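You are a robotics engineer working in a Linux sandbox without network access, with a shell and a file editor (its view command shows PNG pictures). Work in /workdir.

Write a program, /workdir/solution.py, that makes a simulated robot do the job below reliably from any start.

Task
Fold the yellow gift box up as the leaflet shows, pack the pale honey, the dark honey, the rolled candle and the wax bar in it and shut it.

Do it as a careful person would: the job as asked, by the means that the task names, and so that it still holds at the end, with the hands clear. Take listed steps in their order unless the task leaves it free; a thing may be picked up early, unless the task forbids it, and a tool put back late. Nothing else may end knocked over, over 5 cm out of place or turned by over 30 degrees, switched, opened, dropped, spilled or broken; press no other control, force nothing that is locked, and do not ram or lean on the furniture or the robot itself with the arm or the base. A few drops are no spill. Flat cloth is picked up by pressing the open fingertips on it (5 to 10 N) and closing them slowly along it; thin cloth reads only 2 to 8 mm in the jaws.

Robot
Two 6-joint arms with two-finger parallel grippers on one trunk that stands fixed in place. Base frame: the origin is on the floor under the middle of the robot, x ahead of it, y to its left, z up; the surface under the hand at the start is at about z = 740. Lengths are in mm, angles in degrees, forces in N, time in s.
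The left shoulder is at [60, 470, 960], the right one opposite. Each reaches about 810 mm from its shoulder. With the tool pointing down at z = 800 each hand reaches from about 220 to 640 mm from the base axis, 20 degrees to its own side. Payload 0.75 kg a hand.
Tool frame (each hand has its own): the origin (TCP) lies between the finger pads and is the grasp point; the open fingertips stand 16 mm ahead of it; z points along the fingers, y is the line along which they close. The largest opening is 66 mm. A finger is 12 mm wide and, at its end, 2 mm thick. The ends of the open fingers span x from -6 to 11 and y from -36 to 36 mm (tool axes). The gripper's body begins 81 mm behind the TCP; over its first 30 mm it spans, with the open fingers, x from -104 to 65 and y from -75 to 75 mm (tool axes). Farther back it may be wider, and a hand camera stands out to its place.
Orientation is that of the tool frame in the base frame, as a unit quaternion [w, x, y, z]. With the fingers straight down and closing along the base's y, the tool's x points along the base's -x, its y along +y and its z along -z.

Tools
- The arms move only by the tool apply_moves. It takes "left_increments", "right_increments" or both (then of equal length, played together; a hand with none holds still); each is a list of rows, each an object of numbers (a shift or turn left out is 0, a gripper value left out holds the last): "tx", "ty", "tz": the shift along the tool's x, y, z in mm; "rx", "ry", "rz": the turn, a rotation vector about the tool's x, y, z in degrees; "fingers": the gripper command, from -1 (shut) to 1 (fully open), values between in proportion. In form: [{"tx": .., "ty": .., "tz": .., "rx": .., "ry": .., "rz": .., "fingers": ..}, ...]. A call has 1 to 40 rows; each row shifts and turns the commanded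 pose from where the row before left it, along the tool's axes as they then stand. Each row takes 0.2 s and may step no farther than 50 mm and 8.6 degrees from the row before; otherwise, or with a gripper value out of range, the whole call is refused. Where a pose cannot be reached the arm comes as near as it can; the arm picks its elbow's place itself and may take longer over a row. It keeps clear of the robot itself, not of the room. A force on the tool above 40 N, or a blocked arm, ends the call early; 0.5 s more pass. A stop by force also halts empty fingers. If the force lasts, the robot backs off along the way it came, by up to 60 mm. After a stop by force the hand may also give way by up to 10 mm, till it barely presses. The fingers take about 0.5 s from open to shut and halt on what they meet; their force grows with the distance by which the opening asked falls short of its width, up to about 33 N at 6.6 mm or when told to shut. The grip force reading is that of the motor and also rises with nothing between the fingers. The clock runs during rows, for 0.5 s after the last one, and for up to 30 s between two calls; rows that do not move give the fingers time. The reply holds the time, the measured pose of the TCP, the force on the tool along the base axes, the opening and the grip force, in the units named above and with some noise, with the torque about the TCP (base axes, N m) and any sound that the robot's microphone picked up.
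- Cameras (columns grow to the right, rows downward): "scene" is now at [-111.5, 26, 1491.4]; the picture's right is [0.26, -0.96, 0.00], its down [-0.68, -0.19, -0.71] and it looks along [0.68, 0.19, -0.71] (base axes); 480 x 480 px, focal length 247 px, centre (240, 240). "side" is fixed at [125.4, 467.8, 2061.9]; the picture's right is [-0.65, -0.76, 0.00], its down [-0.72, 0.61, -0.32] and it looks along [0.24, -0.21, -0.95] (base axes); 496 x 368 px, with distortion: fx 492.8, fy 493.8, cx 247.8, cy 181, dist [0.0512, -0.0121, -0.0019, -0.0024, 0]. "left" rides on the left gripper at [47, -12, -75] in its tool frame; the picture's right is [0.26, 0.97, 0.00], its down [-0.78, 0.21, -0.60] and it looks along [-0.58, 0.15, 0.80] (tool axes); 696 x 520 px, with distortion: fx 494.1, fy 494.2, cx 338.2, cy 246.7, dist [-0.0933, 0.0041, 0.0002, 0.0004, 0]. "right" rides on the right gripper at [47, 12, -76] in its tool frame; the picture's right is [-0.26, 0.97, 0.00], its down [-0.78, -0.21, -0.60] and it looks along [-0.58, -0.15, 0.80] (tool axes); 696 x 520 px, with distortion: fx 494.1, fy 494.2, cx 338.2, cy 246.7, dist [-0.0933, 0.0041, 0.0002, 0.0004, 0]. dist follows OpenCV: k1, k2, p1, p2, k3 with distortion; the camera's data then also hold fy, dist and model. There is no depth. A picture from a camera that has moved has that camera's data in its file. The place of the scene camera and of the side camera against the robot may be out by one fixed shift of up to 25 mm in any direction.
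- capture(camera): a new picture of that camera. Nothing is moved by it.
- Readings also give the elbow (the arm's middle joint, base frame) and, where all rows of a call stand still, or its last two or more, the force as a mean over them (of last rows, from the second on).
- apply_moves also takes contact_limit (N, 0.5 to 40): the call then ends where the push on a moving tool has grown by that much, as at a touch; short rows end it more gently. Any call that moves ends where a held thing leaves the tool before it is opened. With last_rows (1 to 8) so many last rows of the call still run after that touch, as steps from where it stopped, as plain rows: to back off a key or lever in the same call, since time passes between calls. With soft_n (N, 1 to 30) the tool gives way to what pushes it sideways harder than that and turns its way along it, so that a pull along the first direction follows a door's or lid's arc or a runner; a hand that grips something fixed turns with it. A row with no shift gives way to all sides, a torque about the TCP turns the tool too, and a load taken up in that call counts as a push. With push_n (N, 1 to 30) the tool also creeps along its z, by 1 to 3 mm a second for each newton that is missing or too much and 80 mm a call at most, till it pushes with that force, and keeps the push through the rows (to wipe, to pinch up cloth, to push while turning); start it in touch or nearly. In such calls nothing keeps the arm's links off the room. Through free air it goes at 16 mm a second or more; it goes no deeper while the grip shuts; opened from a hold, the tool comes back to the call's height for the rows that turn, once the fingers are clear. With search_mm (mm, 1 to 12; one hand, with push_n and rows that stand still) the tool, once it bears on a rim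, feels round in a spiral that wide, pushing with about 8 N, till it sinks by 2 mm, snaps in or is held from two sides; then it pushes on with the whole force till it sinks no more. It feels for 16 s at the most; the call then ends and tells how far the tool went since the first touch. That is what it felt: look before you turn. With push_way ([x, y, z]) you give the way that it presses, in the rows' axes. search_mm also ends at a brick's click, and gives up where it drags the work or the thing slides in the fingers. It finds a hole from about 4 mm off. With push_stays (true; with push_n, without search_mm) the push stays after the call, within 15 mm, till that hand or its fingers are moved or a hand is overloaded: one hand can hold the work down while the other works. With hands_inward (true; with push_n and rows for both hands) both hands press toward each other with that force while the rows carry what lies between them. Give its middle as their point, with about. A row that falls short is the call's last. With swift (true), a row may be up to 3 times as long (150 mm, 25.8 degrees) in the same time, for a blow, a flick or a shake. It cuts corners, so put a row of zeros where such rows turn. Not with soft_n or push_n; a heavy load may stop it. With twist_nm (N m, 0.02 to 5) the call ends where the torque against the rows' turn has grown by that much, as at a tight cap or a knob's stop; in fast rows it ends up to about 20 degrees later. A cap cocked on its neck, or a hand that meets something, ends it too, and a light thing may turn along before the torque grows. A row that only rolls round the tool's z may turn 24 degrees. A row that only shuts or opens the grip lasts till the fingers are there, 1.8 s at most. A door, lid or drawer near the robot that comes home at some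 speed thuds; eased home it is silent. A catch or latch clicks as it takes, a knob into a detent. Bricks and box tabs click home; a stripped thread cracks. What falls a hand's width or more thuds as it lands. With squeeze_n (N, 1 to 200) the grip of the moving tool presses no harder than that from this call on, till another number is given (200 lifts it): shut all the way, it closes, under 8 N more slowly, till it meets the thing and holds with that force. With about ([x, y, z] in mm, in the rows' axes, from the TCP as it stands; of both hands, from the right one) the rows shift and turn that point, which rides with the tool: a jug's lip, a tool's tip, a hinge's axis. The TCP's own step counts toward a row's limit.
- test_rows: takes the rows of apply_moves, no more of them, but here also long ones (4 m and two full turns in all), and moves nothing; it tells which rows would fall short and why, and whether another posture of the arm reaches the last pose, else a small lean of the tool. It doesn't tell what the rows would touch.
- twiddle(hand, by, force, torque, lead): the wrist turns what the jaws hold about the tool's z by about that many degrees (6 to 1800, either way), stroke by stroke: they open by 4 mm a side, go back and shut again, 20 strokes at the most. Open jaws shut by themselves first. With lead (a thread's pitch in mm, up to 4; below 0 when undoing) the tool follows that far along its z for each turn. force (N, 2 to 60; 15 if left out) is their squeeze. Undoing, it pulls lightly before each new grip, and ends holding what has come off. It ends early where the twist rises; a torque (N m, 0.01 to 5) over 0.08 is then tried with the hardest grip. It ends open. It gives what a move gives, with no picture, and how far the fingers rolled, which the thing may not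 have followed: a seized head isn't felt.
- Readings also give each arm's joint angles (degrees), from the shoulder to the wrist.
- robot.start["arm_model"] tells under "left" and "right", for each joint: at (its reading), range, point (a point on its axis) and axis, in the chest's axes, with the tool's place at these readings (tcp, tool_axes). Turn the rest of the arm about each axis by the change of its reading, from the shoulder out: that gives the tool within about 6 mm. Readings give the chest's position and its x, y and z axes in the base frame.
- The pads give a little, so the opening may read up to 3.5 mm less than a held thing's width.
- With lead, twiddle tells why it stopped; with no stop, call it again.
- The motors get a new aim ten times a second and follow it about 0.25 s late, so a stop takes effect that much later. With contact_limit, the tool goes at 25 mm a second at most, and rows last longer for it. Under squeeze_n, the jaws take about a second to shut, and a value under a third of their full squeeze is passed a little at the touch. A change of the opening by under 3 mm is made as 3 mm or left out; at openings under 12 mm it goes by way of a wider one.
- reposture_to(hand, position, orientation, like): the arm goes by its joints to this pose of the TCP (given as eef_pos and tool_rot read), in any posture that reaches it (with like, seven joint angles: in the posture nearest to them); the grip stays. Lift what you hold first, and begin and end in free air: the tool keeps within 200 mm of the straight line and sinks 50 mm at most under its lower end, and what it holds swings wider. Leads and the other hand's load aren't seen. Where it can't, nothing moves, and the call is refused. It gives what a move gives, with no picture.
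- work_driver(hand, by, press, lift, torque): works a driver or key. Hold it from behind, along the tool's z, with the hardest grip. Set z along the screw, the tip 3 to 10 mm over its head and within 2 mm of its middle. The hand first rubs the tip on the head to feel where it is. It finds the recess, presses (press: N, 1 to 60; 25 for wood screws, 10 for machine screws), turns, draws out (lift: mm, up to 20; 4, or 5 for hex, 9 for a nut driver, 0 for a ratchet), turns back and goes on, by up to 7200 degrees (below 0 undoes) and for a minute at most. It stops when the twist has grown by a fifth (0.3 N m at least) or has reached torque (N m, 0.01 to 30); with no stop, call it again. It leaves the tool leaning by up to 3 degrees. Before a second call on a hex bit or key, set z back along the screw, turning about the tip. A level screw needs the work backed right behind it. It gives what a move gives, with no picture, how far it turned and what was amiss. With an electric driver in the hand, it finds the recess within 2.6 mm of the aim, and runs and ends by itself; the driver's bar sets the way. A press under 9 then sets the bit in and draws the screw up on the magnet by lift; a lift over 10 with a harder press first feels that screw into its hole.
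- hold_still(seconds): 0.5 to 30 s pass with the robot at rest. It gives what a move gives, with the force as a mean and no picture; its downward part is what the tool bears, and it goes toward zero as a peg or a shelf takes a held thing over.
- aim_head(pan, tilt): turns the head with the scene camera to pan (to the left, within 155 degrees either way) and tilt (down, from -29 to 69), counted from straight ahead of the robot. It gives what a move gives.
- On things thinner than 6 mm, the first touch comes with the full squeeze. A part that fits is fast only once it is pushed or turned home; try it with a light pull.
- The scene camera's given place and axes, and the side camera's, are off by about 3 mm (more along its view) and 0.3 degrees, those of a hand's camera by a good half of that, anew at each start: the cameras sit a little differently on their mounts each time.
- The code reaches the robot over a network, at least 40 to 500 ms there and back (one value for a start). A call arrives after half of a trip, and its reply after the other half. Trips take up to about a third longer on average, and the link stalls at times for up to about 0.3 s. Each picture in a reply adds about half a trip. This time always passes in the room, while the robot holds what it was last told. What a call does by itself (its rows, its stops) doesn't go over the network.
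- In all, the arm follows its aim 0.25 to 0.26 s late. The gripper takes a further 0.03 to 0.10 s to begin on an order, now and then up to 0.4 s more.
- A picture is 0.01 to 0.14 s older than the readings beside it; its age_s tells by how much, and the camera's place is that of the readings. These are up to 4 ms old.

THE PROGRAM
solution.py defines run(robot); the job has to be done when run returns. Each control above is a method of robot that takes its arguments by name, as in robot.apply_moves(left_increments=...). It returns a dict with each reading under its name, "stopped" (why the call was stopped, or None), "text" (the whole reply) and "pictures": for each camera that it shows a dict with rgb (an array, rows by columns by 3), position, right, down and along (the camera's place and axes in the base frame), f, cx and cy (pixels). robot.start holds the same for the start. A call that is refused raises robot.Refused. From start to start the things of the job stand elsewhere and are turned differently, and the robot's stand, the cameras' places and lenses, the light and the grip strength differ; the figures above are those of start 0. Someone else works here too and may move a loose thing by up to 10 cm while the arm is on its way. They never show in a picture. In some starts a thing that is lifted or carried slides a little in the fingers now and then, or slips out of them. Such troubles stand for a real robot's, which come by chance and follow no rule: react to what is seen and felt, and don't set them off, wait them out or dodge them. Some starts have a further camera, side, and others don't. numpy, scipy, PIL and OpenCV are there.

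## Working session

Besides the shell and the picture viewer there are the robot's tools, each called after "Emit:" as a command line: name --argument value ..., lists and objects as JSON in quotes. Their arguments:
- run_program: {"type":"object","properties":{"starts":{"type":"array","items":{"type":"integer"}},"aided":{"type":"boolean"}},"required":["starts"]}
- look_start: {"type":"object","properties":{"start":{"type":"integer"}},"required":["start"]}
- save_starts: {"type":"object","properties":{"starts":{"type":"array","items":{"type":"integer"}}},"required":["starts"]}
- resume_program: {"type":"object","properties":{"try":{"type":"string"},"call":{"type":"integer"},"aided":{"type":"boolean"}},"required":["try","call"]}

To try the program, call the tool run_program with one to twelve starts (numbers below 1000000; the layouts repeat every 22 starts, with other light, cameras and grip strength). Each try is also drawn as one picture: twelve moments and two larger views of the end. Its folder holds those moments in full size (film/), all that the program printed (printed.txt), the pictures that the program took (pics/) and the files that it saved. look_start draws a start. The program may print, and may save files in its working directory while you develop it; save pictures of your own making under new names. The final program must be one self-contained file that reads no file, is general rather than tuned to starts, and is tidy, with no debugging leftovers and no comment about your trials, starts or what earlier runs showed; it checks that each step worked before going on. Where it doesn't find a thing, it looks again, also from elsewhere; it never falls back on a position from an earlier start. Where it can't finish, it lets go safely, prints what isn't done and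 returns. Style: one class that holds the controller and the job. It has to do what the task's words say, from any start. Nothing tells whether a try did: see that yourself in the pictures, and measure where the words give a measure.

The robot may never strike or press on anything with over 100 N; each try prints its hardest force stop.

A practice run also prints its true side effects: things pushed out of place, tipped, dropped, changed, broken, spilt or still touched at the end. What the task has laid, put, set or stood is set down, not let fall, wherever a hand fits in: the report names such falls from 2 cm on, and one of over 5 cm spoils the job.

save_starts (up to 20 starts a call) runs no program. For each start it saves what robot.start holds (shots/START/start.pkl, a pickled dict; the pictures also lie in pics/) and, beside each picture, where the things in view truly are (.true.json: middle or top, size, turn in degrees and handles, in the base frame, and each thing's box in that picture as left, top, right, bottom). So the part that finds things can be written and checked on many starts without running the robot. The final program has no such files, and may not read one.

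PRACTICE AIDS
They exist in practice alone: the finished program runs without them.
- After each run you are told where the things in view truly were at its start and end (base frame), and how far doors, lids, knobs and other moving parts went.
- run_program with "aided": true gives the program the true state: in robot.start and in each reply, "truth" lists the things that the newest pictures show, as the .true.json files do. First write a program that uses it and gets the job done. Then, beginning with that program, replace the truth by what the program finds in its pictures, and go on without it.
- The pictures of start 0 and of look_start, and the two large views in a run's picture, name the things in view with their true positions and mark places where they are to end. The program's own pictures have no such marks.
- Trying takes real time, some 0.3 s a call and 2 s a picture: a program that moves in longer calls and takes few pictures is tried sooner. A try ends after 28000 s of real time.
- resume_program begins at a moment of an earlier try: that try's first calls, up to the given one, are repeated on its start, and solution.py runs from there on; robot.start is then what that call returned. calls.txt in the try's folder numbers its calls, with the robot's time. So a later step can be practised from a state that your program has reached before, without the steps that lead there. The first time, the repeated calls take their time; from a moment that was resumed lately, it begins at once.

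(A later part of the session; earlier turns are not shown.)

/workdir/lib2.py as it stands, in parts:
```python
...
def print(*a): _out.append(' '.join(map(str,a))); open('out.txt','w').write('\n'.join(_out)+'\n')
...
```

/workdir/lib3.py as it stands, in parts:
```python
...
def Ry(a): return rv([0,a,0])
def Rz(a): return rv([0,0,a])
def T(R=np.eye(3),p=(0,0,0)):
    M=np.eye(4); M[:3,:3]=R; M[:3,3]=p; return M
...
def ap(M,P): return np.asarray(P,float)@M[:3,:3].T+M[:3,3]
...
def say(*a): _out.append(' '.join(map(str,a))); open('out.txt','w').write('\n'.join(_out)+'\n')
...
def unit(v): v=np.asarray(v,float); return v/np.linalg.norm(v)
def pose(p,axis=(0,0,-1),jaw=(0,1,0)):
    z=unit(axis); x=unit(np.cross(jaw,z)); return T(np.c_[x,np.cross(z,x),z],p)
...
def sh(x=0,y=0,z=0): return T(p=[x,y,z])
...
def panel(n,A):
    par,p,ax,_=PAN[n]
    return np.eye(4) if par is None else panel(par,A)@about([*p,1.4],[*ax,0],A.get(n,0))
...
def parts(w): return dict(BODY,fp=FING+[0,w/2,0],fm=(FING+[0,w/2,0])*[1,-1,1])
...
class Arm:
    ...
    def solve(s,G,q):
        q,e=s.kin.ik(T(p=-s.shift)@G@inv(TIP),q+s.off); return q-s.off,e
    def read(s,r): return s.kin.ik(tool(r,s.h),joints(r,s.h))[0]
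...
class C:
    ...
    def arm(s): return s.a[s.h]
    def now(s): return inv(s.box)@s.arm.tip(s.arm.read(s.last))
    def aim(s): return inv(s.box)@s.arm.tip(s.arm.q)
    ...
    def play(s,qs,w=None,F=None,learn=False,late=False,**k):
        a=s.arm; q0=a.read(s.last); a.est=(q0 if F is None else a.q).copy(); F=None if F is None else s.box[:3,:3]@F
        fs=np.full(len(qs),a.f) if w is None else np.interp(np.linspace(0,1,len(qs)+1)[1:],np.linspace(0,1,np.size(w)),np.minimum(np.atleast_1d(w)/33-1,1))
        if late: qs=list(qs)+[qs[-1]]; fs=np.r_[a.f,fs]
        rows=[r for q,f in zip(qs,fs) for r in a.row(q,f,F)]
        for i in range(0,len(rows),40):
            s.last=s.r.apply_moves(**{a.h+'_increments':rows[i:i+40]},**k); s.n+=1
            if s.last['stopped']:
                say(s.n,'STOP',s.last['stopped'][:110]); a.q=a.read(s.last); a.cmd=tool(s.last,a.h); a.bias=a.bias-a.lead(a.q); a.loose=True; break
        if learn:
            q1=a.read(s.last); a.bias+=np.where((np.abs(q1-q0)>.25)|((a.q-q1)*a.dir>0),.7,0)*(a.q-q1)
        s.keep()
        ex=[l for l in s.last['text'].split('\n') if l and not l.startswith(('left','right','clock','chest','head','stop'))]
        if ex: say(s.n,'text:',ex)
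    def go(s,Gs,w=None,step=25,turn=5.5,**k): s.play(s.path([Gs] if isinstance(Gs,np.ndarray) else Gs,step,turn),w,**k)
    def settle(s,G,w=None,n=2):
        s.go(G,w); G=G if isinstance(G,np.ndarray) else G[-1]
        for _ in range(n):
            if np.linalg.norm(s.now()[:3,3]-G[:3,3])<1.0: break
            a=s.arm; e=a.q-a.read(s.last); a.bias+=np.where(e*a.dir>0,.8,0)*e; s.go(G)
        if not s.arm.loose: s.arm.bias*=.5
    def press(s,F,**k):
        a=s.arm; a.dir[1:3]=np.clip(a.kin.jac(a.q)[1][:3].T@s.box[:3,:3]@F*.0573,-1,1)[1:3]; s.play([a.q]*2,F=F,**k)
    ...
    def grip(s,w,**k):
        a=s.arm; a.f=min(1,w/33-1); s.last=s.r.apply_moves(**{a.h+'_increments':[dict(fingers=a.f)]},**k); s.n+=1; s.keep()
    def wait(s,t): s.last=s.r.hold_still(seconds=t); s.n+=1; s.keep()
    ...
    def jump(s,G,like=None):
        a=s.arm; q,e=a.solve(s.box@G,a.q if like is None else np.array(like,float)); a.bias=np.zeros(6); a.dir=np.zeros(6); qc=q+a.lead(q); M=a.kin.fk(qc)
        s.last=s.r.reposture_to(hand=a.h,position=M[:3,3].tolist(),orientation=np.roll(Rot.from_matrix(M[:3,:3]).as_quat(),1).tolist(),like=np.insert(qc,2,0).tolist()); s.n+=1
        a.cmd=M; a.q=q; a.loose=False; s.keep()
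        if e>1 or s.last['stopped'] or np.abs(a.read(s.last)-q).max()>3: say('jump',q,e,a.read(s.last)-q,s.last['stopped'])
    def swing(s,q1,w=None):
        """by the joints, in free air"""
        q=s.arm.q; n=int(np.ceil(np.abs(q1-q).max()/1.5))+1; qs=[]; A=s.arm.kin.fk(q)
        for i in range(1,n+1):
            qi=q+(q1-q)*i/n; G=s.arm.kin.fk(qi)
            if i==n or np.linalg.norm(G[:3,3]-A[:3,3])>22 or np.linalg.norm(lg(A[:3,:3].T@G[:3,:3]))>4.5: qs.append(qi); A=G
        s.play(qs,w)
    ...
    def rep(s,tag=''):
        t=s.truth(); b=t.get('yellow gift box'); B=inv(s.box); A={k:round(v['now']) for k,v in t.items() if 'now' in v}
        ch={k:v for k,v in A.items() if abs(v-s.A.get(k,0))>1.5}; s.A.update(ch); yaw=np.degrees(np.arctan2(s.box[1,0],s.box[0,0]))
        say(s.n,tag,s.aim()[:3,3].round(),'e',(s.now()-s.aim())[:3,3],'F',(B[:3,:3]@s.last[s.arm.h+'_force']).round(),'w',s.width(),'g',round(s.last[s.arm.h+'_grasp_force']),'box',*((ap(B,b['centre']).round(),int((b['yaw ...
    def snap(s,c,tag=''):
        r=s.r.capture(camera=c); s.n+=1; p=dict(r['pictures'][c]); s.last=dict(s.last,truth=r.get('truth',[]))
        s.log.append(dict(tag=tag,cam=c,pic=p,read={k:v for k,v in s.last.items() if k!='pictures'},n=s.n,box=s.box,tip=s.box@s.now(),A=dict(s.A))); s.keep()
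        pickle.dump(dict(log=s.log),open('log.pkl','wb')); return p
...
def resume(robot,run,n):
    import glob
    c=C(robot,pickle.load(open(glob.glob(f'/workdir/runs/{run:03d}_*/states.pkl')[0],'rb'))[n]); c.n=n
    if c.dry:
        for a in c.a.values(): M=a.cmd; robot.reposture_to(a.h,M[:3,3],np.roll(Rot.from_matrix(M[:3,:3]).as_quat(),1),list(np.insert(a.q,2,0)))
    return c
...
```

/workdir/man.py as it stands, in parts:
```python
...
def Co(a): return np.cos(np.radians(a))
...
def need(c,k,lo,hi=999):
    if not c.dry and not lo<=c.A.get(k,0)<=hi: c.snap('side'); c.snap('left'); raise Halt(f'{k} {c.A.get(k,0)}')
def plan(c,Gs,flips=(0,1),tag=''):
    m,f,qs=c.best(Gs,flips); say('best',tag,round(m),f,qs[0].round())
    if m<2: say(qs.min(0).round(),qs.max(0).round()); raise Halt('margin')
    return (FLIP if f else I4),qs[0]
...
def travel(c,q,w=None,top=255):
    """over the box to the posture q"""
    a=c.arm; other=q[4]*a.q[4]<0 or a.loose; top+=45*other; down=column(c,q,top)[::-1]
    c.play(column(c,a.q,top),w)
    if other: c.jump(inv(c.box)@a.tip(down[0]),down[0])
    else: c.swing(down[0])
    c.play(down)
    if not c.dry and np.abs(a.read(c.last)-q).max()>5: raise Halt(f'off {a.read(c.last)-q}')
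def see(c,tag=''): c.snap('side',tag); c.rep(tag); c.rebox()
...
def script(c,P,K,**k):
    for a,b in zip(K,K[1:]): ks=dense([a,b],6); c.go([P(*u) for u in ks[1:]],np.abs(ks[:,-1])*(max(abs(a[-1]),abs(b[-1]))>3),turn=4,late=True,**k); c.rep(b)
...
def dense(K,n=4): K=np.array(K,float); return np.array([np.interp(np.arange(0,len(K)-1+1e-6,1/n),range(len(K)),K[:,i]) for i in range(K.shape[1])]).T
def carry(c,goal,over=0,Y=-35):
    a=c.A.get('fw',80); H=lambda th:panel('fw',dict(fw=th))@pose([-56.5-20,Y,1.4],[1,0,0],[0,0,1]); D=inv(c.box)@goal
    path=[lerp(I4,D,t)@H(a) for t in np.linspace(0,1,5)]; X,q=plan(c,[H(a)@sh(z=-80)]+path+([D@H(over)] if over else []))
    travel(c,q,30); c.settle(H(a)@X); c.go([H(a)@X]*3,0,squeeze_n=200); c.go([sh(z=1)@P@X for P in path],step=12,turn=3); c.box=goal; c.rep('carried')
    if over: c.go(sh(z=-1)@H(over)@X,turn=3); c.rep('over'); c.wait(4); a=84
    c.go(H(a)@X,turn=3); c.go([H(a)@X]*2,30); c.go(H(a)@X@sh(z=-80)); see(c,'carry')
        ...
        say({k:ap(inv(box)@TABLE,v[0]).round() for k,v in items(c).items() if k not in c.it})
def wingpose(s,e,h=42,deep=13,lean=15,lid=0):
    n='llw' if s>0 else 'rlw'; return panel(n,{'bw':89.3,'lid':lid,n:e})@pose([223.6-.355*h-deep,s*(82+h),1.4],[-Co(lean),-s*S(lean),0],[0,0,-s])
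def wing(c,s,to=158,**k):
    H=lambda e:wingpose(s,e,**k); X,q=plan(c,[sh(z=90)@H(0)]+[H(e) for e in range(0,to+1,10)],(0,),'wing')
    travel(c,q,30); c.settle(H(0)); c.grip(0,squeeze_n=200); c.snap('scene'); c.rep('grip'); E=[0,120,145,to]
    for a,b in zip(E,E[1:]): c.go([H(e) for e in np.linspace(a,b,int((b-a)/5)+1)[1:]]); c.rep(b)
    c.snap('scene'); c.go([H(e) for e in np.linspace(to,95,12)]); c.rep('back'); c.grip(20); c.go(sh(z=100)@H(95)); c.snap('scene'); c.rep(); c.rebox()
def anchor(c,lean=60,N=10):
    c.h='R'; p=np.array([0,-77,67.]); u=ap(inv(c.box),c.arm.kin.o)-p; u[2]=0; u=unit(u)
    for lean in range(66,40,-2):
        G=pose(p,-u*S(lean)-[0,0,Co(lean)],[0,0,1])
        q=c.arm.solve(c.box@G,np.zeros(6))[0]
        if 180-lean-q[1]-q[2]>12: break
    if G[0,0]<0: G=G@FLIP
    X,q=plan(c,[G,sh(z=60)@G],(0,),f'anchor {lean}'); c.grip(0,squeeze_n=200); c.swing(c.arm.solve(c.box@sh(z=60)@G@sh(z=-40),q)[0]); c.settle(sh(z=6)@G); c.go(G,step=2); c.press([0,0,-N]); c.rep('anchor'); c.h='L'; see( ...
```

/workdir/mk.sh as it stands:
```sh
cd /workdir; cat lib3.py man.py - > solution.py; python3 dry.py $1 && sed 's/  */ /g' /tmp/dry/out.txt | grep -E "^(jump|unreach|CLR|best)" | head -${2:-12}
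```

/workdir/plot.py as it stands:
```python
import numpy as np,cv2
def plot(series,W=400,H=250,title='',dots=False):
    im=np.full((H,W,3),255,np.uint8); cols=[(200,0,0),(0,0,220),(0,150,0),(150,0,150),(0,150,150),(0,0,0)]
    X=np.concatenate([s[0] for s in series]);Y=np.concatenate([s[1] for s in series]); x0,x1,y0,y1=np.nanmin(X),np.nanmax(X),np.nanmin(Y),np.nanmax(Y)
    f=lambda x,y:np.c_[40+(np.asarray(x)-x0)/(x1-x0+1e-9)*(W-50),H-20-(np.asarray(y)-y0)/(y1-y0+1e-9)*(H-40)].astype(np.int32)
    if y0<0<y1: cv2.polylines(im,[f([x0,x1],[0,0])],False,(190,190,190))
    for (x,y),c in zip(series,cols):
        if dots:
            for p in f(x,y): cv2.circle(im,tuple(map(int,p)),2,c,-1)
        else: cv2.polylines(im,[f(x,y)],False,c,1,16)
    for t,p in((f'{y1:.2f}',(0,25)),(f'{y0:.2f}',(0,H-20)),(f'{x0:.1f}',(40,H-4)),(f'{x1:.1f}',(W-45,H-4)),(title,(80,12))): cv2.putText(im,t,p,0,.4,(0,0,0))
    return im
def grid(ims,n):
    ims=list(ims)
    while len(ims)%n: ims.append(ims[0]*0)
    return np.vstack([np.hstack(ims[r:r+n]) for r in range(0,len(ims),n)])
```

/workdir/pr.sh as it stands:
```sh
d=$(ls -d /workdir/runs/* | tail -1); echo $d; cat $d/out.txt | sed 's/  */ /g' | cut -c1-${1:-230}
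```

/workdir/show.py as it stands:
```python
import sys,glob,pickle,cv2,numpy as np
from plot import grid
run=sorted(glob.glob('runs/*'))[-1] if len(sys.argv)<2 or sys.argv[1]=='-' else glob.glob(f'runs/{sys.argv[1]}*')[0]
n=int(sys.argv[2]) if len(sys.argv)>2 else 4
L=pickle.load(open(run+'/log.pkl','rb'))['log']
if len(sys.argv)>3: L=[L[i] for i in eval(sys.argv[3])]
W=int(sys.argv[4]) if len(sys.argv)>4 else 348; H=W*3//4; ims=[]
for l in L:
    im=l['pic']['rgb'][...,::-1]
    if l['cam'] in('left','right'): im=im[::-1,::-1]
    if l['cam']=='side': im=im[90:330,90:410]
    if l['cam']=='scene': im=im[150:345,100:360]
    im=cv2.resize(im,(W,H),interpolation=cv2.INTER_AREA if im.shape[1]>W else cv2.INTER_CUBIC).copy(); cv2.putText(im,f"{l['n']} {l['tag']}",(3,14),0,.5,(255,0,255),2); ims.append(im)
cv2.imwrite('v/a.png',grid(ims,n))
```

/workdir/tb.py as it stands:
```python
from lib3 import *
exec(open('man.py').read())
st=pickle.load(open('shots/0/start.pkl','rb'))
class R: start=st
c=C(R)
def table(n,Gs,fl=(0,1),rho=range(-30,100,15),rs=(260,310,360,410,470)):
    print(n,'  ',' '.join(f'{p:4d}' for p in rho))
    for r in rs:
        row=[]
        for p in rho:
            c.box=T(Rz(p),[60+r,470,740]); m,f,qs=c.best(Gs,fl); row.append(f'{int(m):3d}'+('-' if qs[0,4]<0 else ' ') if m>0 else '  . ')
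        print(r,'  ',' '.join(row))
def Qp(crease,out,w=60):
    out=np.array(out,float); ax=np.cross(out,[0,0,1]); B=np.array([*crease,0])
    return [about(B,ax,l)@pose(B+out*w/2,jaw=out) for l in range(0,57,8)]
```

Emit:
resume_program --try "088_start0" --call 434 --aided true

```text
start 0: the program ran to its end; ended at 1056 s after 32 calls; force stops 0; side effects: gift right roll is still touched; picture: runs/089_start0/film.png
truly, at the start (base frame, mm): yellow gift box middle [401.0, 294.0, 741.0], turned -104.0 degrees; pale honey middle [479.0, -148.0, 767.0], turned 146.0 degrees; yellow gift box inside top [405.0, 293.0, 743.0], turned -104.0 degrees; dark honey middle [413.0, -103.0, 767.0], turned 146.0 degrees; rolled candle middle [536.0, -65.0, 765.0], turned 146.0 degrees; wax bar middle [469.0, -20.0, 758.0], turned -124.0 degrees; yellow gift box right outer wall middle [370.0, 173.0, 741.0], turned to -0.0 degrees (shut 90.0, open 0.0); yellow gift box right front ear middle [288.0, 204.0, 741.0], turned to -0.0 degrees (shut 90.0, open 0.0); honey gift fittings board middle [474.0, -84.0, 744.0], turned 146.0 degrees; yellow gift box right wall top middle [361.0, 139.0, 741.0], turned to 0.0 degrees (shut 90.0, open 0.0); yellow gift box front wall middle [316.0, 316.0, 741.0], turned to 0.0 degrees (shut 90.0, open 0.0); yellow gift box right back ear middle [456.0, 161.0, 741.0], turned to 0.0 degrees (shut 90.0, open 0.0); yellow gift box right inner wall middle [353.0, 106.0, 741.0], turned to 0.0 degrees (shut 90.0, open 0.0); yellow gift box back wall middle [486.0, 272.0, 741.0], turned to -0.0 degrees (shut 90.0, open 0.0); yellow gift box left front ear middle [345.0, 427.0, 741.0], turned to -0.0 degrees (shut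 90.0, open 0.0); yellow gift box left outer wall middle [432.0, 415.0, 741.0], turned to -0.0 degrees (shut 90.0, open 0.0)
truly, at the end (base frame, mm): yellow gift box middle [403.0, 286.0, 741.0], turned -86.0 degrees; pale honey middle [433.0, 244.0, 762.0], turned -112.0 degrees; yellow gift box inside top [407.0, 286.0, 743.0], turned -86.0 degrees; dark honey middle [432.0, 299.0, 762.0], turned -149.0 degrees; rolled candle middle [398.0, 268.0, 760.0], turned -98.0 degrees; wax bar middle [404.0, 330.0, 753.0], turned 5.0 degrees; yellow gift box right wall top middle [410.0, 197.0, 804.0], turned to 94.5 degrees (shut 90.0, open 0.0); yellow gift box right outer wall middle [411.0, 193.0, 773.0], turned to 90.1 degrees (shut 90.0, open 0.0); yellow gift box right inner wall middle [410.0, 200.0, 773.0], turned to 85.9 degrees (shut 90.0, open 0.0); yellow gift box right front ear middle [379.0, 194.0, 772.0], turned to 89.6 degrees (shut 90.0, open 0.0); yellow gift box right lid wing middle [445.0, 205.0, 860.0], turned to 84.6 degrees (shut 90.0, open 0.0); yellow gift box tuck flap middle [466.0, 291.0, 942.0], turned to -4.8 degrees (shut 90.0, open 0.0); yellow gift box front wall middle [347.0, 282.0, 773.0], turned to 89.5 degrees (shut 90.0, open 0.0); yellow gift box back wall middle [460.0, 290.0, 773.0], turned to 89.2 degrees (shut 90.0, open 0.0); yellow gift box lid middle [462.0, 291.0, 859.0], turned to -0.7 degrees (shut 90.0, open 0.0); yellow gift box left lid wing middle [433.0, 373.0, 860.0], turned to 84.7 degrees (shut 90.0, open 0.0)
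truly, parts that move: yellow gift box right outer wall turns from 90 (shut) to 0 (open) degrees: -0 at the start, -0 to 90.4 on the way, 90.1 at the end; yellow gift box right front ear turns from 90 (shut) to 0 (open) degrees: -0 at the start, -0 to 90 on the way, 89.6 at the end; yellow gift box right wall top turns from 90 (shut) to 0 (open) degrees: 0 at the start, 0 to 94.9 on the way, 94.5 at the end; yellow gift box front wall turns from 90 (shut) to 0 (open) degrees: 0 at the start, 0 to 89.5 on the way, 89.5 at the end; yellow gift box right back ear turns from 90 (shut) to 0 (open) degrees: 0 at the start, 0 to 0 on the way, 0 at the end; yellow gift box right inner wall turns from 90 (shut) to 0 (open) degrees: 0 at the start, 0 to 93.7 on the way, 85.9 at the end; yellow gift box back wall turns from 90 (shut) to 0 (open) degrees: -0 at the start, -0 to 90.6 on the way, 89.2 at the end; yellow gift box left front ear turns from 90 (shut) to 0 (open) degrees: -0 at the start, -0 to -0 on the way, -0 at the end
```

```bash
cd /workdir && ./pr.sh 150; python3 show.py - 3 "[2,-2,-1]" 420
```

```text
/workdir/runs/089_start0
434 [-59. 0. 101.] e [ 1.1 -0. -1. ] F [ 0. 0. -5.] w 29.9 g 0 box [ 6. 11. 1.] 0 0 
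best wing 26 0 [ 39. 37. 48. -6. 99. 132.]
442 grip [ 58. -127. 142.] e [-0.2 0.4 -1.2] F [ 13. -10. -0.] w 1.8 g 33 box [0. 0. 1.] 0 0 
443 120 [ 19. -60. 142.] e [-0.2 -0.5 -1.1] F [ 7. -7. -0.] w 1.8 g 32 box [0. 0. 1.] 0 0 rlw=120 tuck=-2 bw=90
444 145 [ 32. -45. 142.] e [-0.5 -0.8 -0.8] F [-5. 0. 0.] w 2.0 g 33 box [0. 0. 1.] 0 0 rlw=143 lid=-3 tuck=-19
445 158 [ 41. -40. 142.] e [ 0.3 -1.6 -0.2] F [-6. 2. 1.] w 2.3 g 33 box [0. 0. 1.] 0 0 rlw=153 tuck=-22
447 back [ 13. -78. 142.] e [ 1.8 1.3 -0.4] F [-7. 7. 0.] w 1.8 g 33 box [-2. 0. 1.] 1 0 rlw=96 tuck=-3
450 [ 13. -78. 242.] e [ 0.2 -0.9 -0.1] F [ 2. -1. -5.] w 19.8 g 0 box [-2. 0. 1.] 1 0 rlw=85 lid=-1
best wing 49 0 [ 4. 7. 95. 8. 76. -82.]
457 grip [ 58. 127. 142.] e [ 0. 0.1 -1. ] F [-8. 0. -0.] w 1.8 g 33 box [ 0. -0. 1.] 0 0 
458 120 [ 19. 60. 142.] e [ 0.1 0.2 -1.1] F [-8. 6. 2.] w 1.8 g 33 box [ 0. -0. 1.] 0 0 llw=120
459 145 [ 32. 45. 142.] e [ 1.5 1.2 -0.1] F [-8. 6. 1.] w 2.0 g 33 box [ 0. -0. 1.] 0 0 llw=144 tuck=-17
460 158 [ 41. 40. 142.] e [1.1 2. 0.1] F [-6. 6. 1.] w 2.3 g 33 box [ 0. -0. 1.] 0 0 llw=154 lid=-3 tuck=-23
462 back [ 13. 78. 142.] e [ 0.9 0.2 -0.1] F [ 5. -3. 1.] w 1.8 g 33 box [-1. 0. 1.] 0 0 llw=95 lid=-1 tuck=-5
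465 [ 13. 78. 242.] e [-0.5 -0.6 -1.1] F [ 1. 0. -5.] w 19.8 g 0 box [-1. 0. 1.] 0 0 llw=85
```

```bash
cd /workdir && cat >> man.py <<'E'
def crease(c,to=100):
    H=lambda t:panel('tuck',dict(bw=89.3,tuck=t))@pose([229.2+44,0,1.4],[-1,0,0],[0,0,1]); ts=np.linspace(0,to,21)
    X,q=plan(c,[sh(z=40)@H(0)]+[H(t) for t in ts]+[H(55)@sh(z=-40)],tag='crease'); travel(c,q,30); c.settle(H(0)@X); c.grip(0,squeeze_n=200)
    c.go([H(t)@X for t in ts]); c.snap('scene'); c.rep('crease'); c.wait(3); c.go([H(t)@X for t in np.linspace(to,58,8)]); c.grip(20); c.go(H(58)@X@sh(z=-40)); c.snap('scene'); c.rep()
def unanchor(c):
    c.h='R'; G=c.now(); c.arm.bias*=0; c.go([G,sh(z=10)@G,sh(z=60)@G@sh(z=-60)]); c.h='L'; see(c)
def vee(ph,ta,a=42,b=38,gap=0):
    A=dict(bw=89.3,lid=ph,tuck=ta); p=ap(panel('lid',A),[229.2-a,0,-gap]); q=ap(panel('tuck',A),[229.2+b,0,0]); j=unit(p-q); w=min(66,np.linalg.norm(p-q))
    return pose(q+j*w/2,[j[2],0,-j[0]],j),w
def shut(c,t0=52,ta=108):
    K=[(0,t0-12,5,38,30,0),(0,t0,10,38,30,0),(12,70,25,38,15,0),(16,90,38,38,4,0),(18,ta,42,38,0,0),(35,ta,42,38,-1,4),(55,ta,42,38,-1,9),(66,ta,42,38,-1,12)]
    P=lambda k:(sh(k[5])@vee(*k[:5])[0],vee(*k[:5])[1]); X,q=plan(c,[P(k)[0] for k in dense(K)],tag='shut'); travel(c,q,P(K[0])[1]); c.settle(P(K[0])[0]@X)
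    for a,b in zip(K,K[1:]):
        ps=[P(k) for k in dense([a,b],7)]; c.go([p[0]@X for p in ps[1:]],[p[1] for p in ps],late=True); c.rep(b[:2])
        if b[0] in(18,66): c.snap('scene')
    c.box=c.box@sh(12); G,w=vee(66,ta); l0=np.degrees(np.arctan2(G[0,2],-G[2,2]))
    Q=lambda ph,l,w:T(Ry(-l),ap(panel('lid',dict(bw=89.3,lid=ph)),[229.2-42,0,0]))@pose([-w/2,0,0],jaw=[1,0,0])@X
    script(c,Q,[(66,l0,w),(70,l0-8,66),(82,-2,66),(89,-8,66)]); c.press([0,0,-10]); c.snap('scene'); c.rep('press'); c.go(sh(z=100)@c.aim()); c.snap('scene'); c.snap('left'); c.wait(10); see(c)
E
./mk.sh <<'E'
def job(robot):
    c=resume(robot,89,465); crease(c); unanchor(c); shut(c,c.A.get('tuck',0) if not c.dry else 52)
E
```

```text
dry ok 41
best crease 28 1 [ 25. 16. 77. 0. 86. -60.]
best shut 11 0 [ 19. 44. 52. 13. 113. -64.]
```

Emit:
resume_program --try "089_start0" --call 466 --aided true

```text
start 0: the program ran to its end; ended at 1142 s after 41 calls; force stops 1, the hardest at 40 N; side effects: gift right roll is still touched; picture: runs/090_start0/film.png
truly, at the start (base frame, mm): yellow gift box middle [401.0, 294.0, 741.0], turned -104.0 degrees; pale honey middle [479.0, -148.0, 767.0], turned 146.0 degrees; yellow gift box inside top [405.0, 293.0, 743.0], turned -104.0 degrees; dark honey middle [413.0, -103.0, 767.0], turned 146.0 degrees; rolled candle middle [536.0, -65.0, 765.0], turned 146.0 degrees; wax bar middle [469.0, -20.0, 758.0], turned -124.0 degrees; yellow gift box right outer wall middle [370.0, 173.0, 741.0], turned to -0.0 degrees (shut 90.0, open 0.0); yellow gift box right front ear middle [288.0, 204.0, 741.0], turned to -0.0 degrees (shut 90.0, open 0.0); honey gift fittings board middle [474.0, -84.0, 744.0], turned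 146.0 degrees; yellow gift box right wall top middle [361.0, 139.0, 741.0], turned to 0.0 degrees (shut 90.0, open 0.0); yellow gift box front wall middle [316.0, 316.0, 741.0], turned to 0.0 degrees (shut 90.0, open 0.0); yellow gift box right back ear middle [456.0, 161.0, 741.0], turned to 0.0 degrees (shut 90.0, open 0.0); yellow gift box right inner wall middle [353.0, 106.0, 741.0], turned to 0.0 degrees (shut 90.0, open 0.0); yellow gift box back wall middle [486.0, 272.0, 741.0], turned to -0.0 degrees (shut 90.0, open 0.0); yellow gift box left front ear middle [345.0, 427.0, 741.0], turned to -0.0 degrees (shut 90.0, open 0.0); yellow gift box left outer wall middle [432.0, 415.0, 741.0], turned to -0.0 degrees (shut 90.0, open 0.0)
truly, at the end (base frame, mm): yellow gift box middle [403.0, 287.0, 741.0], turned -85.0 degrees; pale honey middle [432.0, 246.0, 762.0], turned -111.0 degrees; yellow gift box inside top [407.0, 288.0, 743.0], turned -85.0 degrees; dark honey middle [431.0, 300.0, 762.0], turned -149.0 degrees; rolled candle middle [397.0, 269.0, 760.0], turned -98.0 degrees; wax bar middle [403.0, 331.0, 753.0], turned 5.0 degrees; yellow gift box right wall top middle [410.0, 197.0, 804.0], turned to 93.2 degrees (shut 90.0, open 0.0); yellow gift box right inner wall middle [410.0, 201.0, 773.0], turned to 86.1 degrees (shut 90.0, open 0.0); yellow gift box right outer wall middle [411.0, 194.0, 773.0], turned to 89.6 degrees (shut 90.0, open 0.0); yellow gift box right front ear middle [379.0, 195.0, 772.0], turned to 89.5 degrees (shut 90.0, open 0.0); yellow gift box right lid wing middle [432.0, 205.0, 855.0], turned to 84.6 degrees (shut 90.0, open 0.0); yellow gift box tuck flap middle [411.0, 288.0, 921.0], turned to 60.9 degrees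 (shut 90.0, open 0.0); yellow gift box front wall middle [346.0, 282.0, 773.0], turned to 89.5 degrees (shut 90.0, open 0.0); yellow gift box lid middle [448.0, 291.0, 859.0], turned to 9.8 degrees (shut 90.0, open 0.0); yellow gift box back wall middle [458.0, 292.0, 773.0], turned to 90.8 degrees (shut 90.0, open 0.0); yellow gift box left lid wing middle [418.0, 373.0, 855.0], turned to 84.7 degrees (shut 90.0, open 0.0)
truly, parts that move: yellow gift box right outer wall turns from 90 (shut) to 0 (open) degrees: -0 at the start, -0 to 90.4 on the way, 89.6 at the end; yellow gift box right front ear turns from 90 (shut) to 0 (open) degrees: -0 at the start, -0 to 90.1 on the way, 89.5 at the end; yellow gift box right wall top turns from 90 (shut) to 0 (open) degrees: 0 at the start, 0 to 94.6 on the way, 93.2 at the end; yellow gift box front wall turns from 90 (shut) to 0 (open) degrees: 0 at the start, 0 to 89.5 on the way, 89.5 at the end; yellow gift box right back ear turns from 90 (shut) to 0 (open) degrees: 0 at the start, 0 to 0 on the way, 0 at the end; yellow gift box right inner wall turns from 90 (shut) to 0 (open) degrees: 0 at the start, 0 to 86.1 on the way, 86.1 at the end; yellow gift box back wall turns from 90 (shut) to 0 (open) degrees: -0 at the start, -0 to 91.2 on the way, 90.8 at the end; yellow gift box left front ear turns from 90 (shut) to 0 (open) degrees: -0 at the start, -0 to -0 on the way, -0 at the end
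```

```bash
cd /workdir && ./pr.sh 150; python3 show.py - 3 "[0,3,4,5,6,7]" 420
```

```text
/workdir/runs/090_start0
best crease 28 1 [ 25. 16. 77. 0. 86. -60.]
474 crease [ 15. -0. 167.] e [-0.7 -0.2 -0.5] F [-2. 2. 7.] w 2.0 g 33 box [ 0. -0. 1.] 0 0 tuck=100
479 [-12. 0. 219.] e [ 0.5 0.5 -0.6] F [ 5. -5. -3.] w 19.8 g 0 box [ 0. -0. 1.] 0 0 tuck=57
481 [-12. 0. 219.] e [-0.3 0.5 0. ] F [ 6. -6. -3.] w 19.8 g 0 box [1. 1. 1.] 0 0 
best shut 14 0 [ 19. 41. 56. 12. 110. -64.]
488 (0, 57) [ 57. 0. 181.] e [0.6 0.7 0.6] F [13. -6. 0.] w 65.5 g 0 box [-0. -0. 1.] 0 0 
489 (12, 70) [ 28. 0. 165.] e [0. 0.7 1.9] F [12. -5. -0.] w 65.5 g 0 box [-0. -0. 1.] 0 0 tuck=68 lid=9
490 (16, 90) [ 17. 0. 148.] e [0.4 0.6 0.2] F [0. 1. 5.] w 59.8 g 1 box [-0. -0. 1.] 0 0 tuck=90 lid=13
491 (18, 108) [ 16. 0. 139.] e [ 0.6 -0.2 3.9] F [ 9. -4. 2.] w 49.0 g 1 box [-0. -0. 1.] 0 0 tuck=106
493 (35, 108) [ -1. 0. 123.] e [ 2.9 -0.5 6.2] F [ 8. -4. 4.] w 48.8 g 1 box [-0. -0. 1.] 0 0 tuck=112 lid=25
494 (55, 108) [-12. 0. 98.] e [13.4 -1.4 19. ] F [12. -1. 12.] w 50.4 g 7 box [-0. -0. 1.] 0 0 tuck=124 rlw=88
495 (66, 108) [-14. 0. 83.] e [19.4 -3.5 23.5] F [12. 3. 26.] w 51.5 g 12 box [-0. -0. 1.] 0 0 tuck=112
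497 (70, np.float64(17.543567453382348), 66) [-37. 0. 80.] e [23.5 -3.2 23.1] F [ 8. 6. 19.] w 66.1 g 0 box [-12. -0. 1.] 0 0 tuck=70
498 (82, -2, 66) [-42. 0. 77.] e [32.8 -3.5 35.2] F [ 5. 8. 29.] w 66.2 g 1 box [-12. -0. 1.] 0 0 lid=20 rlw=85
499 (89, -8, 66) [-43. -0. 72.] e [37.8 -3.3 43.8] F [ 3. 7. 38.] w 66.2 g 2 box [-12. -0. 1.] 0 0 lid=16
500 STOP stopped in row 2 (left hand): the force on the tool passed its limit at 40 N (the readings are from after the 
501 press [ -4. -3. 117.] e [0. 0. 0.] F [ 4. -2. 2.] w 66.1 g 0 box [-13. 0. 1.] 0 0 
506 [ -4. -3. 217.] e [ 3. -1.2 8. ] F [ 1. -1. -5.] w 66.1 g 0 box [-13. 0. 1.] 0 0 tuck=61 lid=10
```

View /workdir/v/a.png

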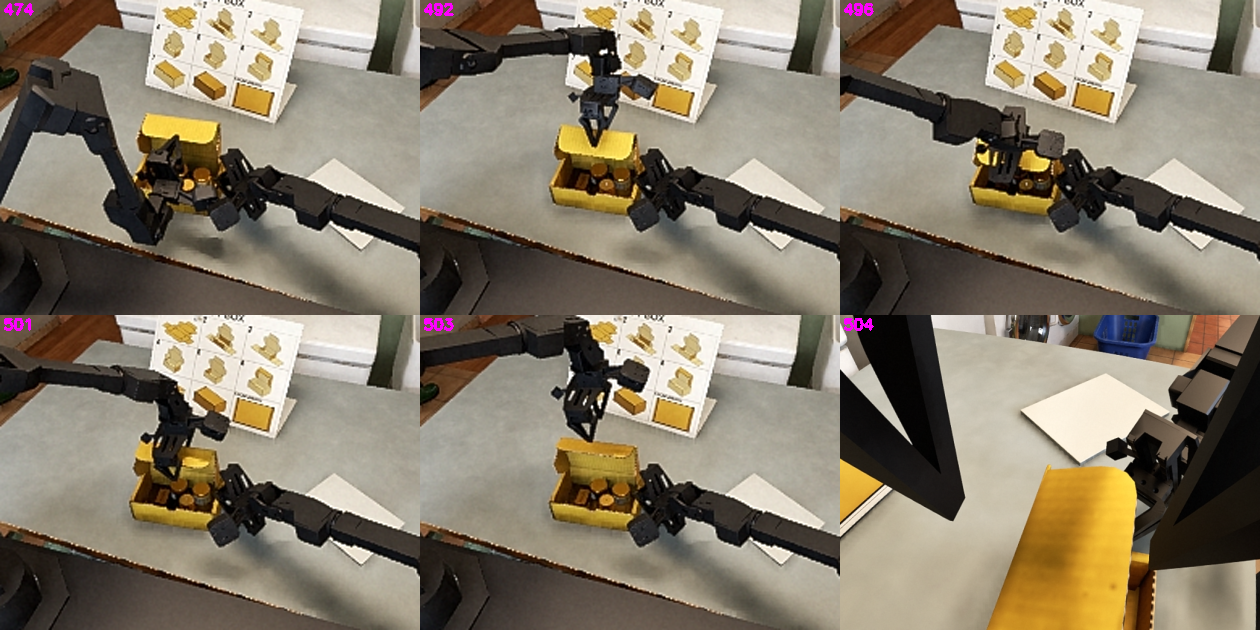

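```bash
cd /workdir && python3 - <<'E'
import pickle,numpy as np
L=pickle.load(open('/workdir/runs/090_start0/log.pkl','rb'))['log']
for l in L[:4]+L[-1:]: r=l['read']; print(l['n'],r['right_eef_pos'],r['right_joint angles'],r['right_force'])
print([l for l in L[2]['read']['text'].split('\n') if not l.startswith(('left_','right_','chest','head'))])
S=pickle.load(open('/workdir/runs/090_start0/states.pkl','rb'))
for n in(479,480): d=pickle.loads(S[n])[0]['R']; print(d['cmd'][:3,3],d['q'],d['bias'],d['dir'])
S=pickle.load(open('/workdir/runs/088_start0/states.pkl','rb'))
for n in(429,431,432,433): d=pickle.loads(S[n])[0]['R']; print(d['cmd'][:3,3].round(),d['q'].round(),d['bias'].round(1),d['dir'].round(1))
E
```

```text
474 [393.3, 200.3, 813.3] [63.7, 66.3, 0.0, 44.7, -2.1, 10.7, -91.9] [-4.6, -8.7, 22.2]
479 [393.3, 200.4, 813.3] [63.7, 66.3, 0.0, 44.7, -2.1, 10.7, -91.7] [-3.1, -8.0, 23.4]
481 [393.8, 201.5, 813.1] [63.7, 66.6, 0.0, 44.7, -2.2, 9.6, -91.5] [-4.4, -7.9, 24.2]
492 [394.0, 201.9, 813.1] [63.7, 66.7, 0.0, 44.7, -2.2, 9.2, -91.4] [-0.5, -1.1, 21.2]
506 [393.5, 202.5, 813.4] [63.7, 66.7, 0.0, 44.6, -1.9, 9.2, -92.1] [-4.7, -8.0, 2.1]
['clock: 1087.5', 'right hand out of reach, approached as far as the arm can: row 1 (row 1: joint 2 at its end (1 is at the shoulder); short by 11.0 mm and 4.0 degrees)', "right joints allow a turn about the tool's z of: [270.0, -80.0]"]
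[388.02264791 191.58996026 812.97049526] [ 63.82287114  64.16258245  46.49505847  -2.9621519   14.54626541
 -89.84801293] [ 0.40933424 -0.82833269  0.61108093 -0.28314907  3.27384616  0.70339065] [ 1.  1.  1. -1. -1.  1.]
[369.69734327 159.26093899 943.43696333] [ 63.67836139  44.81880185  68.75839734  -2.31775297   8.19712862
 -91.41783612] [ 0. -0.  0. -0.  0.  0.] [ 1.         -1.          1.         -1.         -0.30013154  1.        ]
[384. 200. 835.] [ 64.  63.  47.  -3.  15. -90.] [ 0.4 -0.1 -0.1 -0.1  0.1  0.6] [ 0.7  1.  -1.   0.4  1.  -0.5]
[375. 191. 857.] [ 64.  63.  47.  -3.  15. -90.] [ 0.8 -1.7  1.2 -0.6  6.5  1.4] [ 1. -1.  1. -1.  1.  1.]
[382. 195. 825.] [ 64.  64.  46.  -3.  15. -90.] [ 0.4 -0.8  0.6 -0.3  3.3  0.7] [ 1.  1. -1. -1. -1.  1.]
[388. 192. 813.] [ 64.  64.  46.  -3.  15. -90.] [ 0.4 -0.8  0.6 -0.3  3.3  0.7] [ 1.  1.  1. -1. -1.  1.]
```

```bash
cd /workdir && python3 - <<'E'
s=open('lib3.py').read()
s=s.replace("""            if s.last['stopped']:
                say(s.n,'STOP'""","""            if 'out of reach' in s.last['text']: s.last['stopped']=s.last['text'].split('out of reach')[1][30:]
            if s.last['stopped']:
                say(s.n,'STOP'""")
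open('lib3.py','w').write(s)
s=open('man.py').read()
s=s.replace("def wing(c,s,to=158,**k)","def wing(c,s,to=164,**k)").replace("h=42,deep=13,lean=15,lid=0","h=48,deep=11,lean=18,lid=0").replace("E=[0,120,145,to]","E=[0,to]")
s=s.replace("c.snap('scene'); c.go([H(e) for e in np.linspace(to,95,12)]); c.rep('back'); c.grip(20); c.go(sh(z=100)@H(95))","c.wait(3); c.go([H(e) for e in np.linspace(to,92,12)]); c.rep('back'); c.grip(20); c.go(sh(z=100)@H(92))")
s=s.replace("c.swing(c.arm.solve(c.box@sh(z=60)@G@sh(z=-40),q)[0]); c.settle(sh(z=6)@G)","c.jump(sh(z=60)@G@sh(z=-20),q); c.settle(sh(z=8)@G); c.rep('over')").replace("if 180-lean-q[1]-q[2]>12","if 180-lean-q[1]-q[2]>18").replace("sh(z=60)@G@sh(z=-60)]); c.h='L'","sh(z=60)@G@sh(z=-30)]); c.h='L'")
s=s.replace("if b[0] in(18,66): c.snap('scene')","if b[0]==66: c.snap('scene')\n        if b[0]==55: need(c,'lid',40)")
open('man.py','w').write(s)
E
./mk.sh <<'E'
def job(robot):
    c=resume(robot,84,415); carry(c,T(Rz(3),[390,255,740]),Y=0); anchor(c); wing(c,-1); need(c,'rlw',87); wing(c,1); crease(c); unanchor(c); shut(c,c.A.get('tuck',0) if not c.dry else 52)
E
```

```text
dry ok 18
best 33 0 [ 21. 5. 126. -1. 47. -48.]
best anchor 48 10 0 [ 64. 60. 51. -3. 20. -90.]
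best wing -1 0 [ 46. 56. 14. -13. 121. 134.]
```

```bash
cd /workdir && python3 - <<'E'
from tb import *
k=dict(rho=range(-20,50,10),rs=(300,340,380,420))
for s in(-1,1): table('wing',[sh(z=90)@wingpose(s,0)]+[wingpose(s,e) for e in range(0,165,10)],(0,),**k)
for b in(0,25):
    H=lambda t:panel('tuck',dict(bw=89.3,tuck=t))@pose([229.2+44,0,1.4],[-Co(b),-S(b),0],[0,0,1]); table('crea',[sh(z=40)@H(0)]+[H(t) for t in range(0,101,4)],**k)
K=[(0,45,5,38,30,0),(0,57,10,38,30,0),(12,70,25,38,15,0),(16,90,38,38,4,0),(18,108,42,38,0,0),(35,108,42,38,-1,4),(55,108,42,38,-1,9),(66,108,42,38,-1,12)]
table('shut',[vee(*k[:5])[0] for k in dense(K)],**k)
print([round(np.degrees(np.arctan2(G[0,2],-G[2,2]))) for G in [vee(*k[:5])[0] for k in K]])
E
```

```text
wing     -20  -10    0   10   20   30   40
300     36   36   36   35   32   29   26 
340     36   36   36   32   28   23   20 
380     37   38   33   27   21   15    7 
420     39   34   28   20    .    .    . 
wing     -20  -10    0   10   20   30   40
300     32   35   36   36   36   35   32 
340     28   32   36   36   36   36   36 
380     21   27   33   38   37   37   36 
420      .   20   28   34   39   38   37 
crea     -20  -10    0   10   20   30   40
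300     11    2    .    2   11   17   24 
340     18   11    .   11   18   23   26 
380     23   11    .   11   23   26   28 
420     22   10    .   10   22   30   31 
crea     -20  -10    0   10   20   30   40
300     26   22   15    9    0    .    7 
340     27   26   21   16    9    .    6 
380     26   29   27   23    7    .    5 
420     20   25   30   23    5-   3-   5 
shut     -20  -10    0   10   20   30   40
300     18   12    9   12   18   24   28 
340     18   13   10   13   18   21   24 
380     12   10    9   10   12   14   18 
420      .    .    .    .    .    4    9 
[-31, -28, -26, -27, -22, -6, 14, 25]
```

```bash
cd /workdir && sed -i "s/def crease(c,to=100):/def crease(c,to=100,b=-25):/; s/@pose(\[229.2+44,0,1.4\],\[-1,0,0\],\[0,0,1\]); ts/@pose([229.2+44,0,1.4],[-Co(b),-S(b),0],[0,0,1]); ts/" man.py; ./mk.sh <<'E'
def job(robot):
    c=resume(robot,84,415); carry(c,T(Rz(-25),[365,280,740]),Y=0); anchor(c); wing(c,-1); need(c,'rlw',87); wing(c,1); crease(c,b=25); unanchor(c); shut(c,c.A.get('tuck',0) if not c.dry else 52)
E
```

```text
dry ok 86
best 31 0 [ 21. 5. 126. -1. 47. -48.]
best anchor 48 9 0 [ 69. 61. 49. -3. 21. -90.]
best wing 32 0 [ 55. 24. 72. -15. 92. 121.]
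best wing 38 0 [ 5. 17. 83. 17. 85. -110.]
best crease 20 0 [18. 12. 87. 25. 84. 81.]
best shut 11 1 [ 30. 40. 59. 3. 113. 96.]
```

Emit:
resume_program --try "084_start0" --call 416 --aided true

```text
start 0: the program ran to its end; ended at 1029 s after 37 calls; force stops 1, the hardest at 40 N; side effects: none; picture: runs/091_start0/film.png
truly, at the start (base frame, mm): yellow gift box middle [401.0, 294.0, 741.0], turned -104.0 degrees; pale honey middle [479.0, -148.0, 767.0], turned 146.0 degrees; yellow gift box inside top [405.0, 293.0, 743.0], turned -104.0 degrees; dark honey middle [413.0, -103.0, 767.0], turned 146.0 degrees; rolled candle middle [536.0, -65.0, 765.0], turned 146.0 degrees; wax bar middle [469.0, -20.0, 758.0], turned -124.0 degrees; yellow gift box right outer wall middle [370.0, 173.0, 741.0], turned to -0.0 degrees (shut 90.0, open 0.0); yellow gift box right front ear middle [288.0, 204.0, 741.0], turned to -0.0 degrees (shut 90.0, open 0.0); honey gift fittings board middle [474.0, -84.0, 744.0], turned 146.0 degrees; yellow gift box right wall top middle [361.0, 139.0, 741.0], turned to 0.0 degrees (shut 90.0, open 0.0); yellow gift box front wall middle [316.0, 316.0, 741.0], turned to 0.0 degrees (shut 90.0, open 0.0); yellow gift box right back ear middle [456.0, 161.0, 741.0], turned to 0.0 degrees (shut 90.0, open 0.0); yellow gift box right inner wall middle [353.0, 106.0, 741.0], turned to 0.0 degrees (shut 90.0, open 0.0); yellow gift box back wall middle [486.0, 272.0, 741.0], turned to -0.0 degrees (shut 90.0, open 0.0); yellow gift box left front ear middle [345.0, 427.0, 741.0], turned to -0.0 degrees (shut 90.0, open 0.0); yellow gift box left outer wall middle [432.0, 415.0, 741.0], turned to -0.0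 degrees (shut 90.0, open 0.0)
truly, at the end (base frame, mm): yellow gift box middle [394.0, 280.0, 741.0], turned -132.0 degrees; pale honey middle [390.0, 242.0, 762.0], turned -148.0 degrees; yellow gift box inside top [397.0, 277.0, 743.0], turned -132.0 degrees; dark honey middle [425.0, 286.0, 762.0], turned 173.0 degrees; rolled candle middle [373.0, 280.0, 760.0], turned -140.0 degrees; wax bar middle [426.0, 325.0, 753.0], turned -30.0 degrees; yellow gift box right wall top middle [334.0, 213.0, 804.0], turned to 90.8 degrees (shut 90.0, open 0.0); yellow gift box right outer wall middle [332.0, 210.0, 773.0], turned to 89.6 degrees (shut 90.0, open 0.0); yellow gift box right inner wall middle [337.0, 216.0, 773.0], turned to 88.6 degrees (shut 90.0, open 0.0); yellow gift box right lid wing middle [361.0, 191.0, 860.0], turned to 73.6 degrees (shut 90.0, open 0.0); yellow gift box tuck flap middle [439.0, 239.0, 942.0], turned to -5.5 degrees (shut 90.0, open 0.0); yellow gift box front wall middle [352.0, 318.0, 773.0], turned to 89.5 degrees (shut 90.0, open 0.0); yellow gift box back wall middle [436.0, 242.0, 773.0], turned to 89.7 degrees (shut 90.0, open 0.0); yellow gift box lid middle [437.0, 242.0, 859.0], turned to -0.1 degrees (shut 90.0, open 0.0); yellow gift box left wall top middle [455.0, 347.0, 805.0], turned to 80.3 degrees (shut 90.0, open 0.0); yellow gift box left inner wall middle [452.0, 344.0, 775.0], turned to 98.9 degrees (shut 90.0, open 0.0)
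truly, parts that move: yellow gift box right outer wall turns from 90 (shut) to 0 (open) degrees: -0 at the start, -0 to 89.6 on the way, 89.6 at the end; yellow gift box right front ear turns from 90 (shut) to 0 (open) degrees: -0 at the start, -0 to -0 on the way, -0 at the end; yellow gift box right wall top turns from 90 (shut) to 0 (open) degrees: 0 at the start, 0 to 91.4 on the way, 90.8 at the end; yellow gift box front wall turns from 90 (shut) to 0 (open) degrees: 0 at the start, 0 to 89.6 on the way, 89.5 at the end; yellow gift box right back ear turns from 90 (shut) to 0 (open) degrees: 0 at the start, 0 to 0 on the way, 0 at the end; yellow gift box right inner wall turns from 90 (shut) to 0 (open) degrees: 0 at the start, 0 to 93.7 on the way, 88.6 at the end; yellow gift box back wall turns from 90 (shut) to 0 (open) degrees: -0 at the start, -0 to 90.1 on the way, 89.7 at the end; yellow gift box left front ear turns from 90 (shut) to 0 (open) degrees: -0 at the start, -0 to -0 on the way, -0 at the end
```

```bash
cd /workdir && ./pr.sh 150 | grep -v ^best; python3 show.py - 4 "[-4,-3,-2,-1]" 400
```

```text
/workdir/runs/091_start0
423 carried [-57. 0. 22.] e [ 0.2 -0.1 -0.2] F [-1. 1. -3.] w 1.8 g 33 box [0. 2. 2.] 1 0 bw=90
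427 carry [-58. 0. 101.] e [2.1 1.6 0.6] F [ 0. 0. -5.] w 29.9 g 0 box [0. 1. 1.] 0 0 
432 over [ 0. -77. 75.] e [ 0.7 -1.3 -2.8] F [-1. 10. -6.] w 0.0 g 25 box [-0. 0. 1.] 0 0 
434 anchor [ 0. -77. 67.] e [ 1.6 -0.4 -3.4] F [ 0. -2. 5.] w 0.0 g 25 box [-0. 0. 1.] 0 0 
435 [-59. -1. 101.] e [2. 1.7 1.1] F [ 1. 0. -5.] w 29.9 g 0 box [-0. 0. 1.] 0 0 
443 grip [ 58. -130. 140.] e [1. 0.3 1.8] F [ 5. -3. 0.] w 1.8 g 33 box [-0. 0. 2.] 0 0 
444 STOP stopped in row 14 (left hand): the force on the tool passed its limit at 40 N (the readings are from after the
444 164 [ 18. -133. 155.] e [0. 0. 0.] F [-5. 4. -1.] w 3.4 g 33 box [-7. -9. 4.] -12 3 rwt=91 riw=89 rlw=44 bw=85 lid=-14
447 back [ 10. -80. 141.] e [ 0.8 -3.5 4. ] F [-5. 3. 3.] w 1.8 g 33 box [26. 11. 2.] -16 1 rlw=74 lid=0 tuck=-6 bw=90
450 [ 10. -80. 241.] e [-1.2 -1.9 0.5] F [ 1. -1. -5.] w 19.8 g 0 box [26. 11. 1.] -16 0 
HALT rlw 74
```

View /workdir/v/a.png

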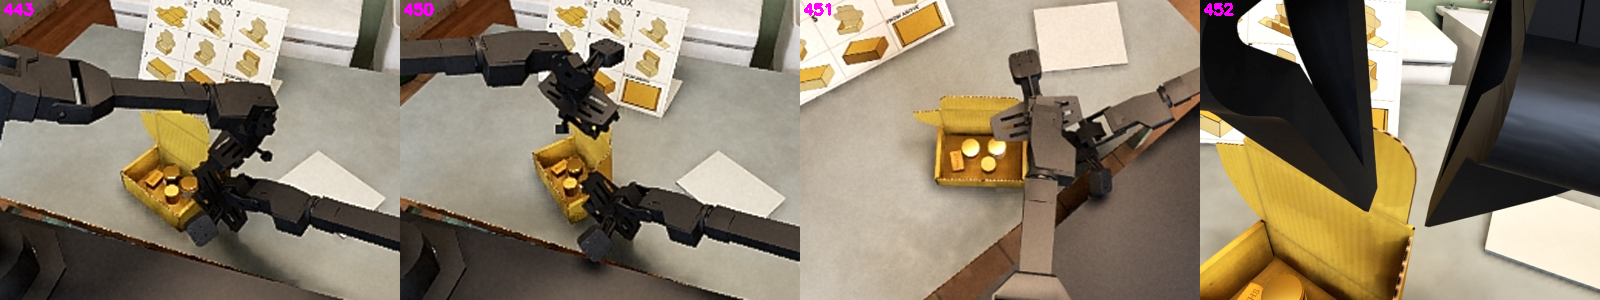

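```bash
cd /workdir && python3 - <<'E'
s=open('man.py').read()
i=s.index("    for lean in range(66"); j=s.index("    if G[0,0]<0")
s=s[:i]+"    G=pose(p,-u*S(lean)-[0,0,Co(lean)],[0,0,1])\n"+s[j:]
s=s.replace("def anchor(c,lean=60,N=10)","def anchor(c,lean=75,N=12)").replace("p=np.array([0,-77,67.])","p=np.array([-5,-79,68.])")
open('man.py','w').write(s)
from tb import *
from scipy.spatial import cKDTree
G=pose([-5,-79,66],[0,S(76),-Co(76)],[0,0,-1]); print(G[0,0]); P=ap(G,np.vstack(list(parts(0).values()))); t=cKDTree(P); print(P[:,2].min(),[round(t.query(ap(wingpose(-1,e),np.vstack(list(parts(3).values()))))[0].min()) for e in range(0,165,15)])
E
./mk.sh <<'E'
def job(robot):
    c=resume(robot,91,427); anchor(c); wing(c,-1); need(c,'rlw',87); wing(c,1); crease(c,b=25); unanchor(c); shut(c,c.A.get('tuck',0) if not c.dry else 52)
E
```

```text
1.0
16.694244402468023 [23, 11, 10, 11, 22, 37, 57, 65, 72, 78, 85]
dry ok 75
best anchor 75 9 0 [ 70. 61. 68. -1. -25. -92.]
best wing 32 0 [ 55. 24. 72. -15. 92. 121.]
best wing 38 0 [ 5. 17. 83. 17. 86. -110.]
best crease 21 0 [18. 12. 87. 25. 84. 81.]
best shut 11 1 [ 29. 40. 58. 2. 113. 96.]
```

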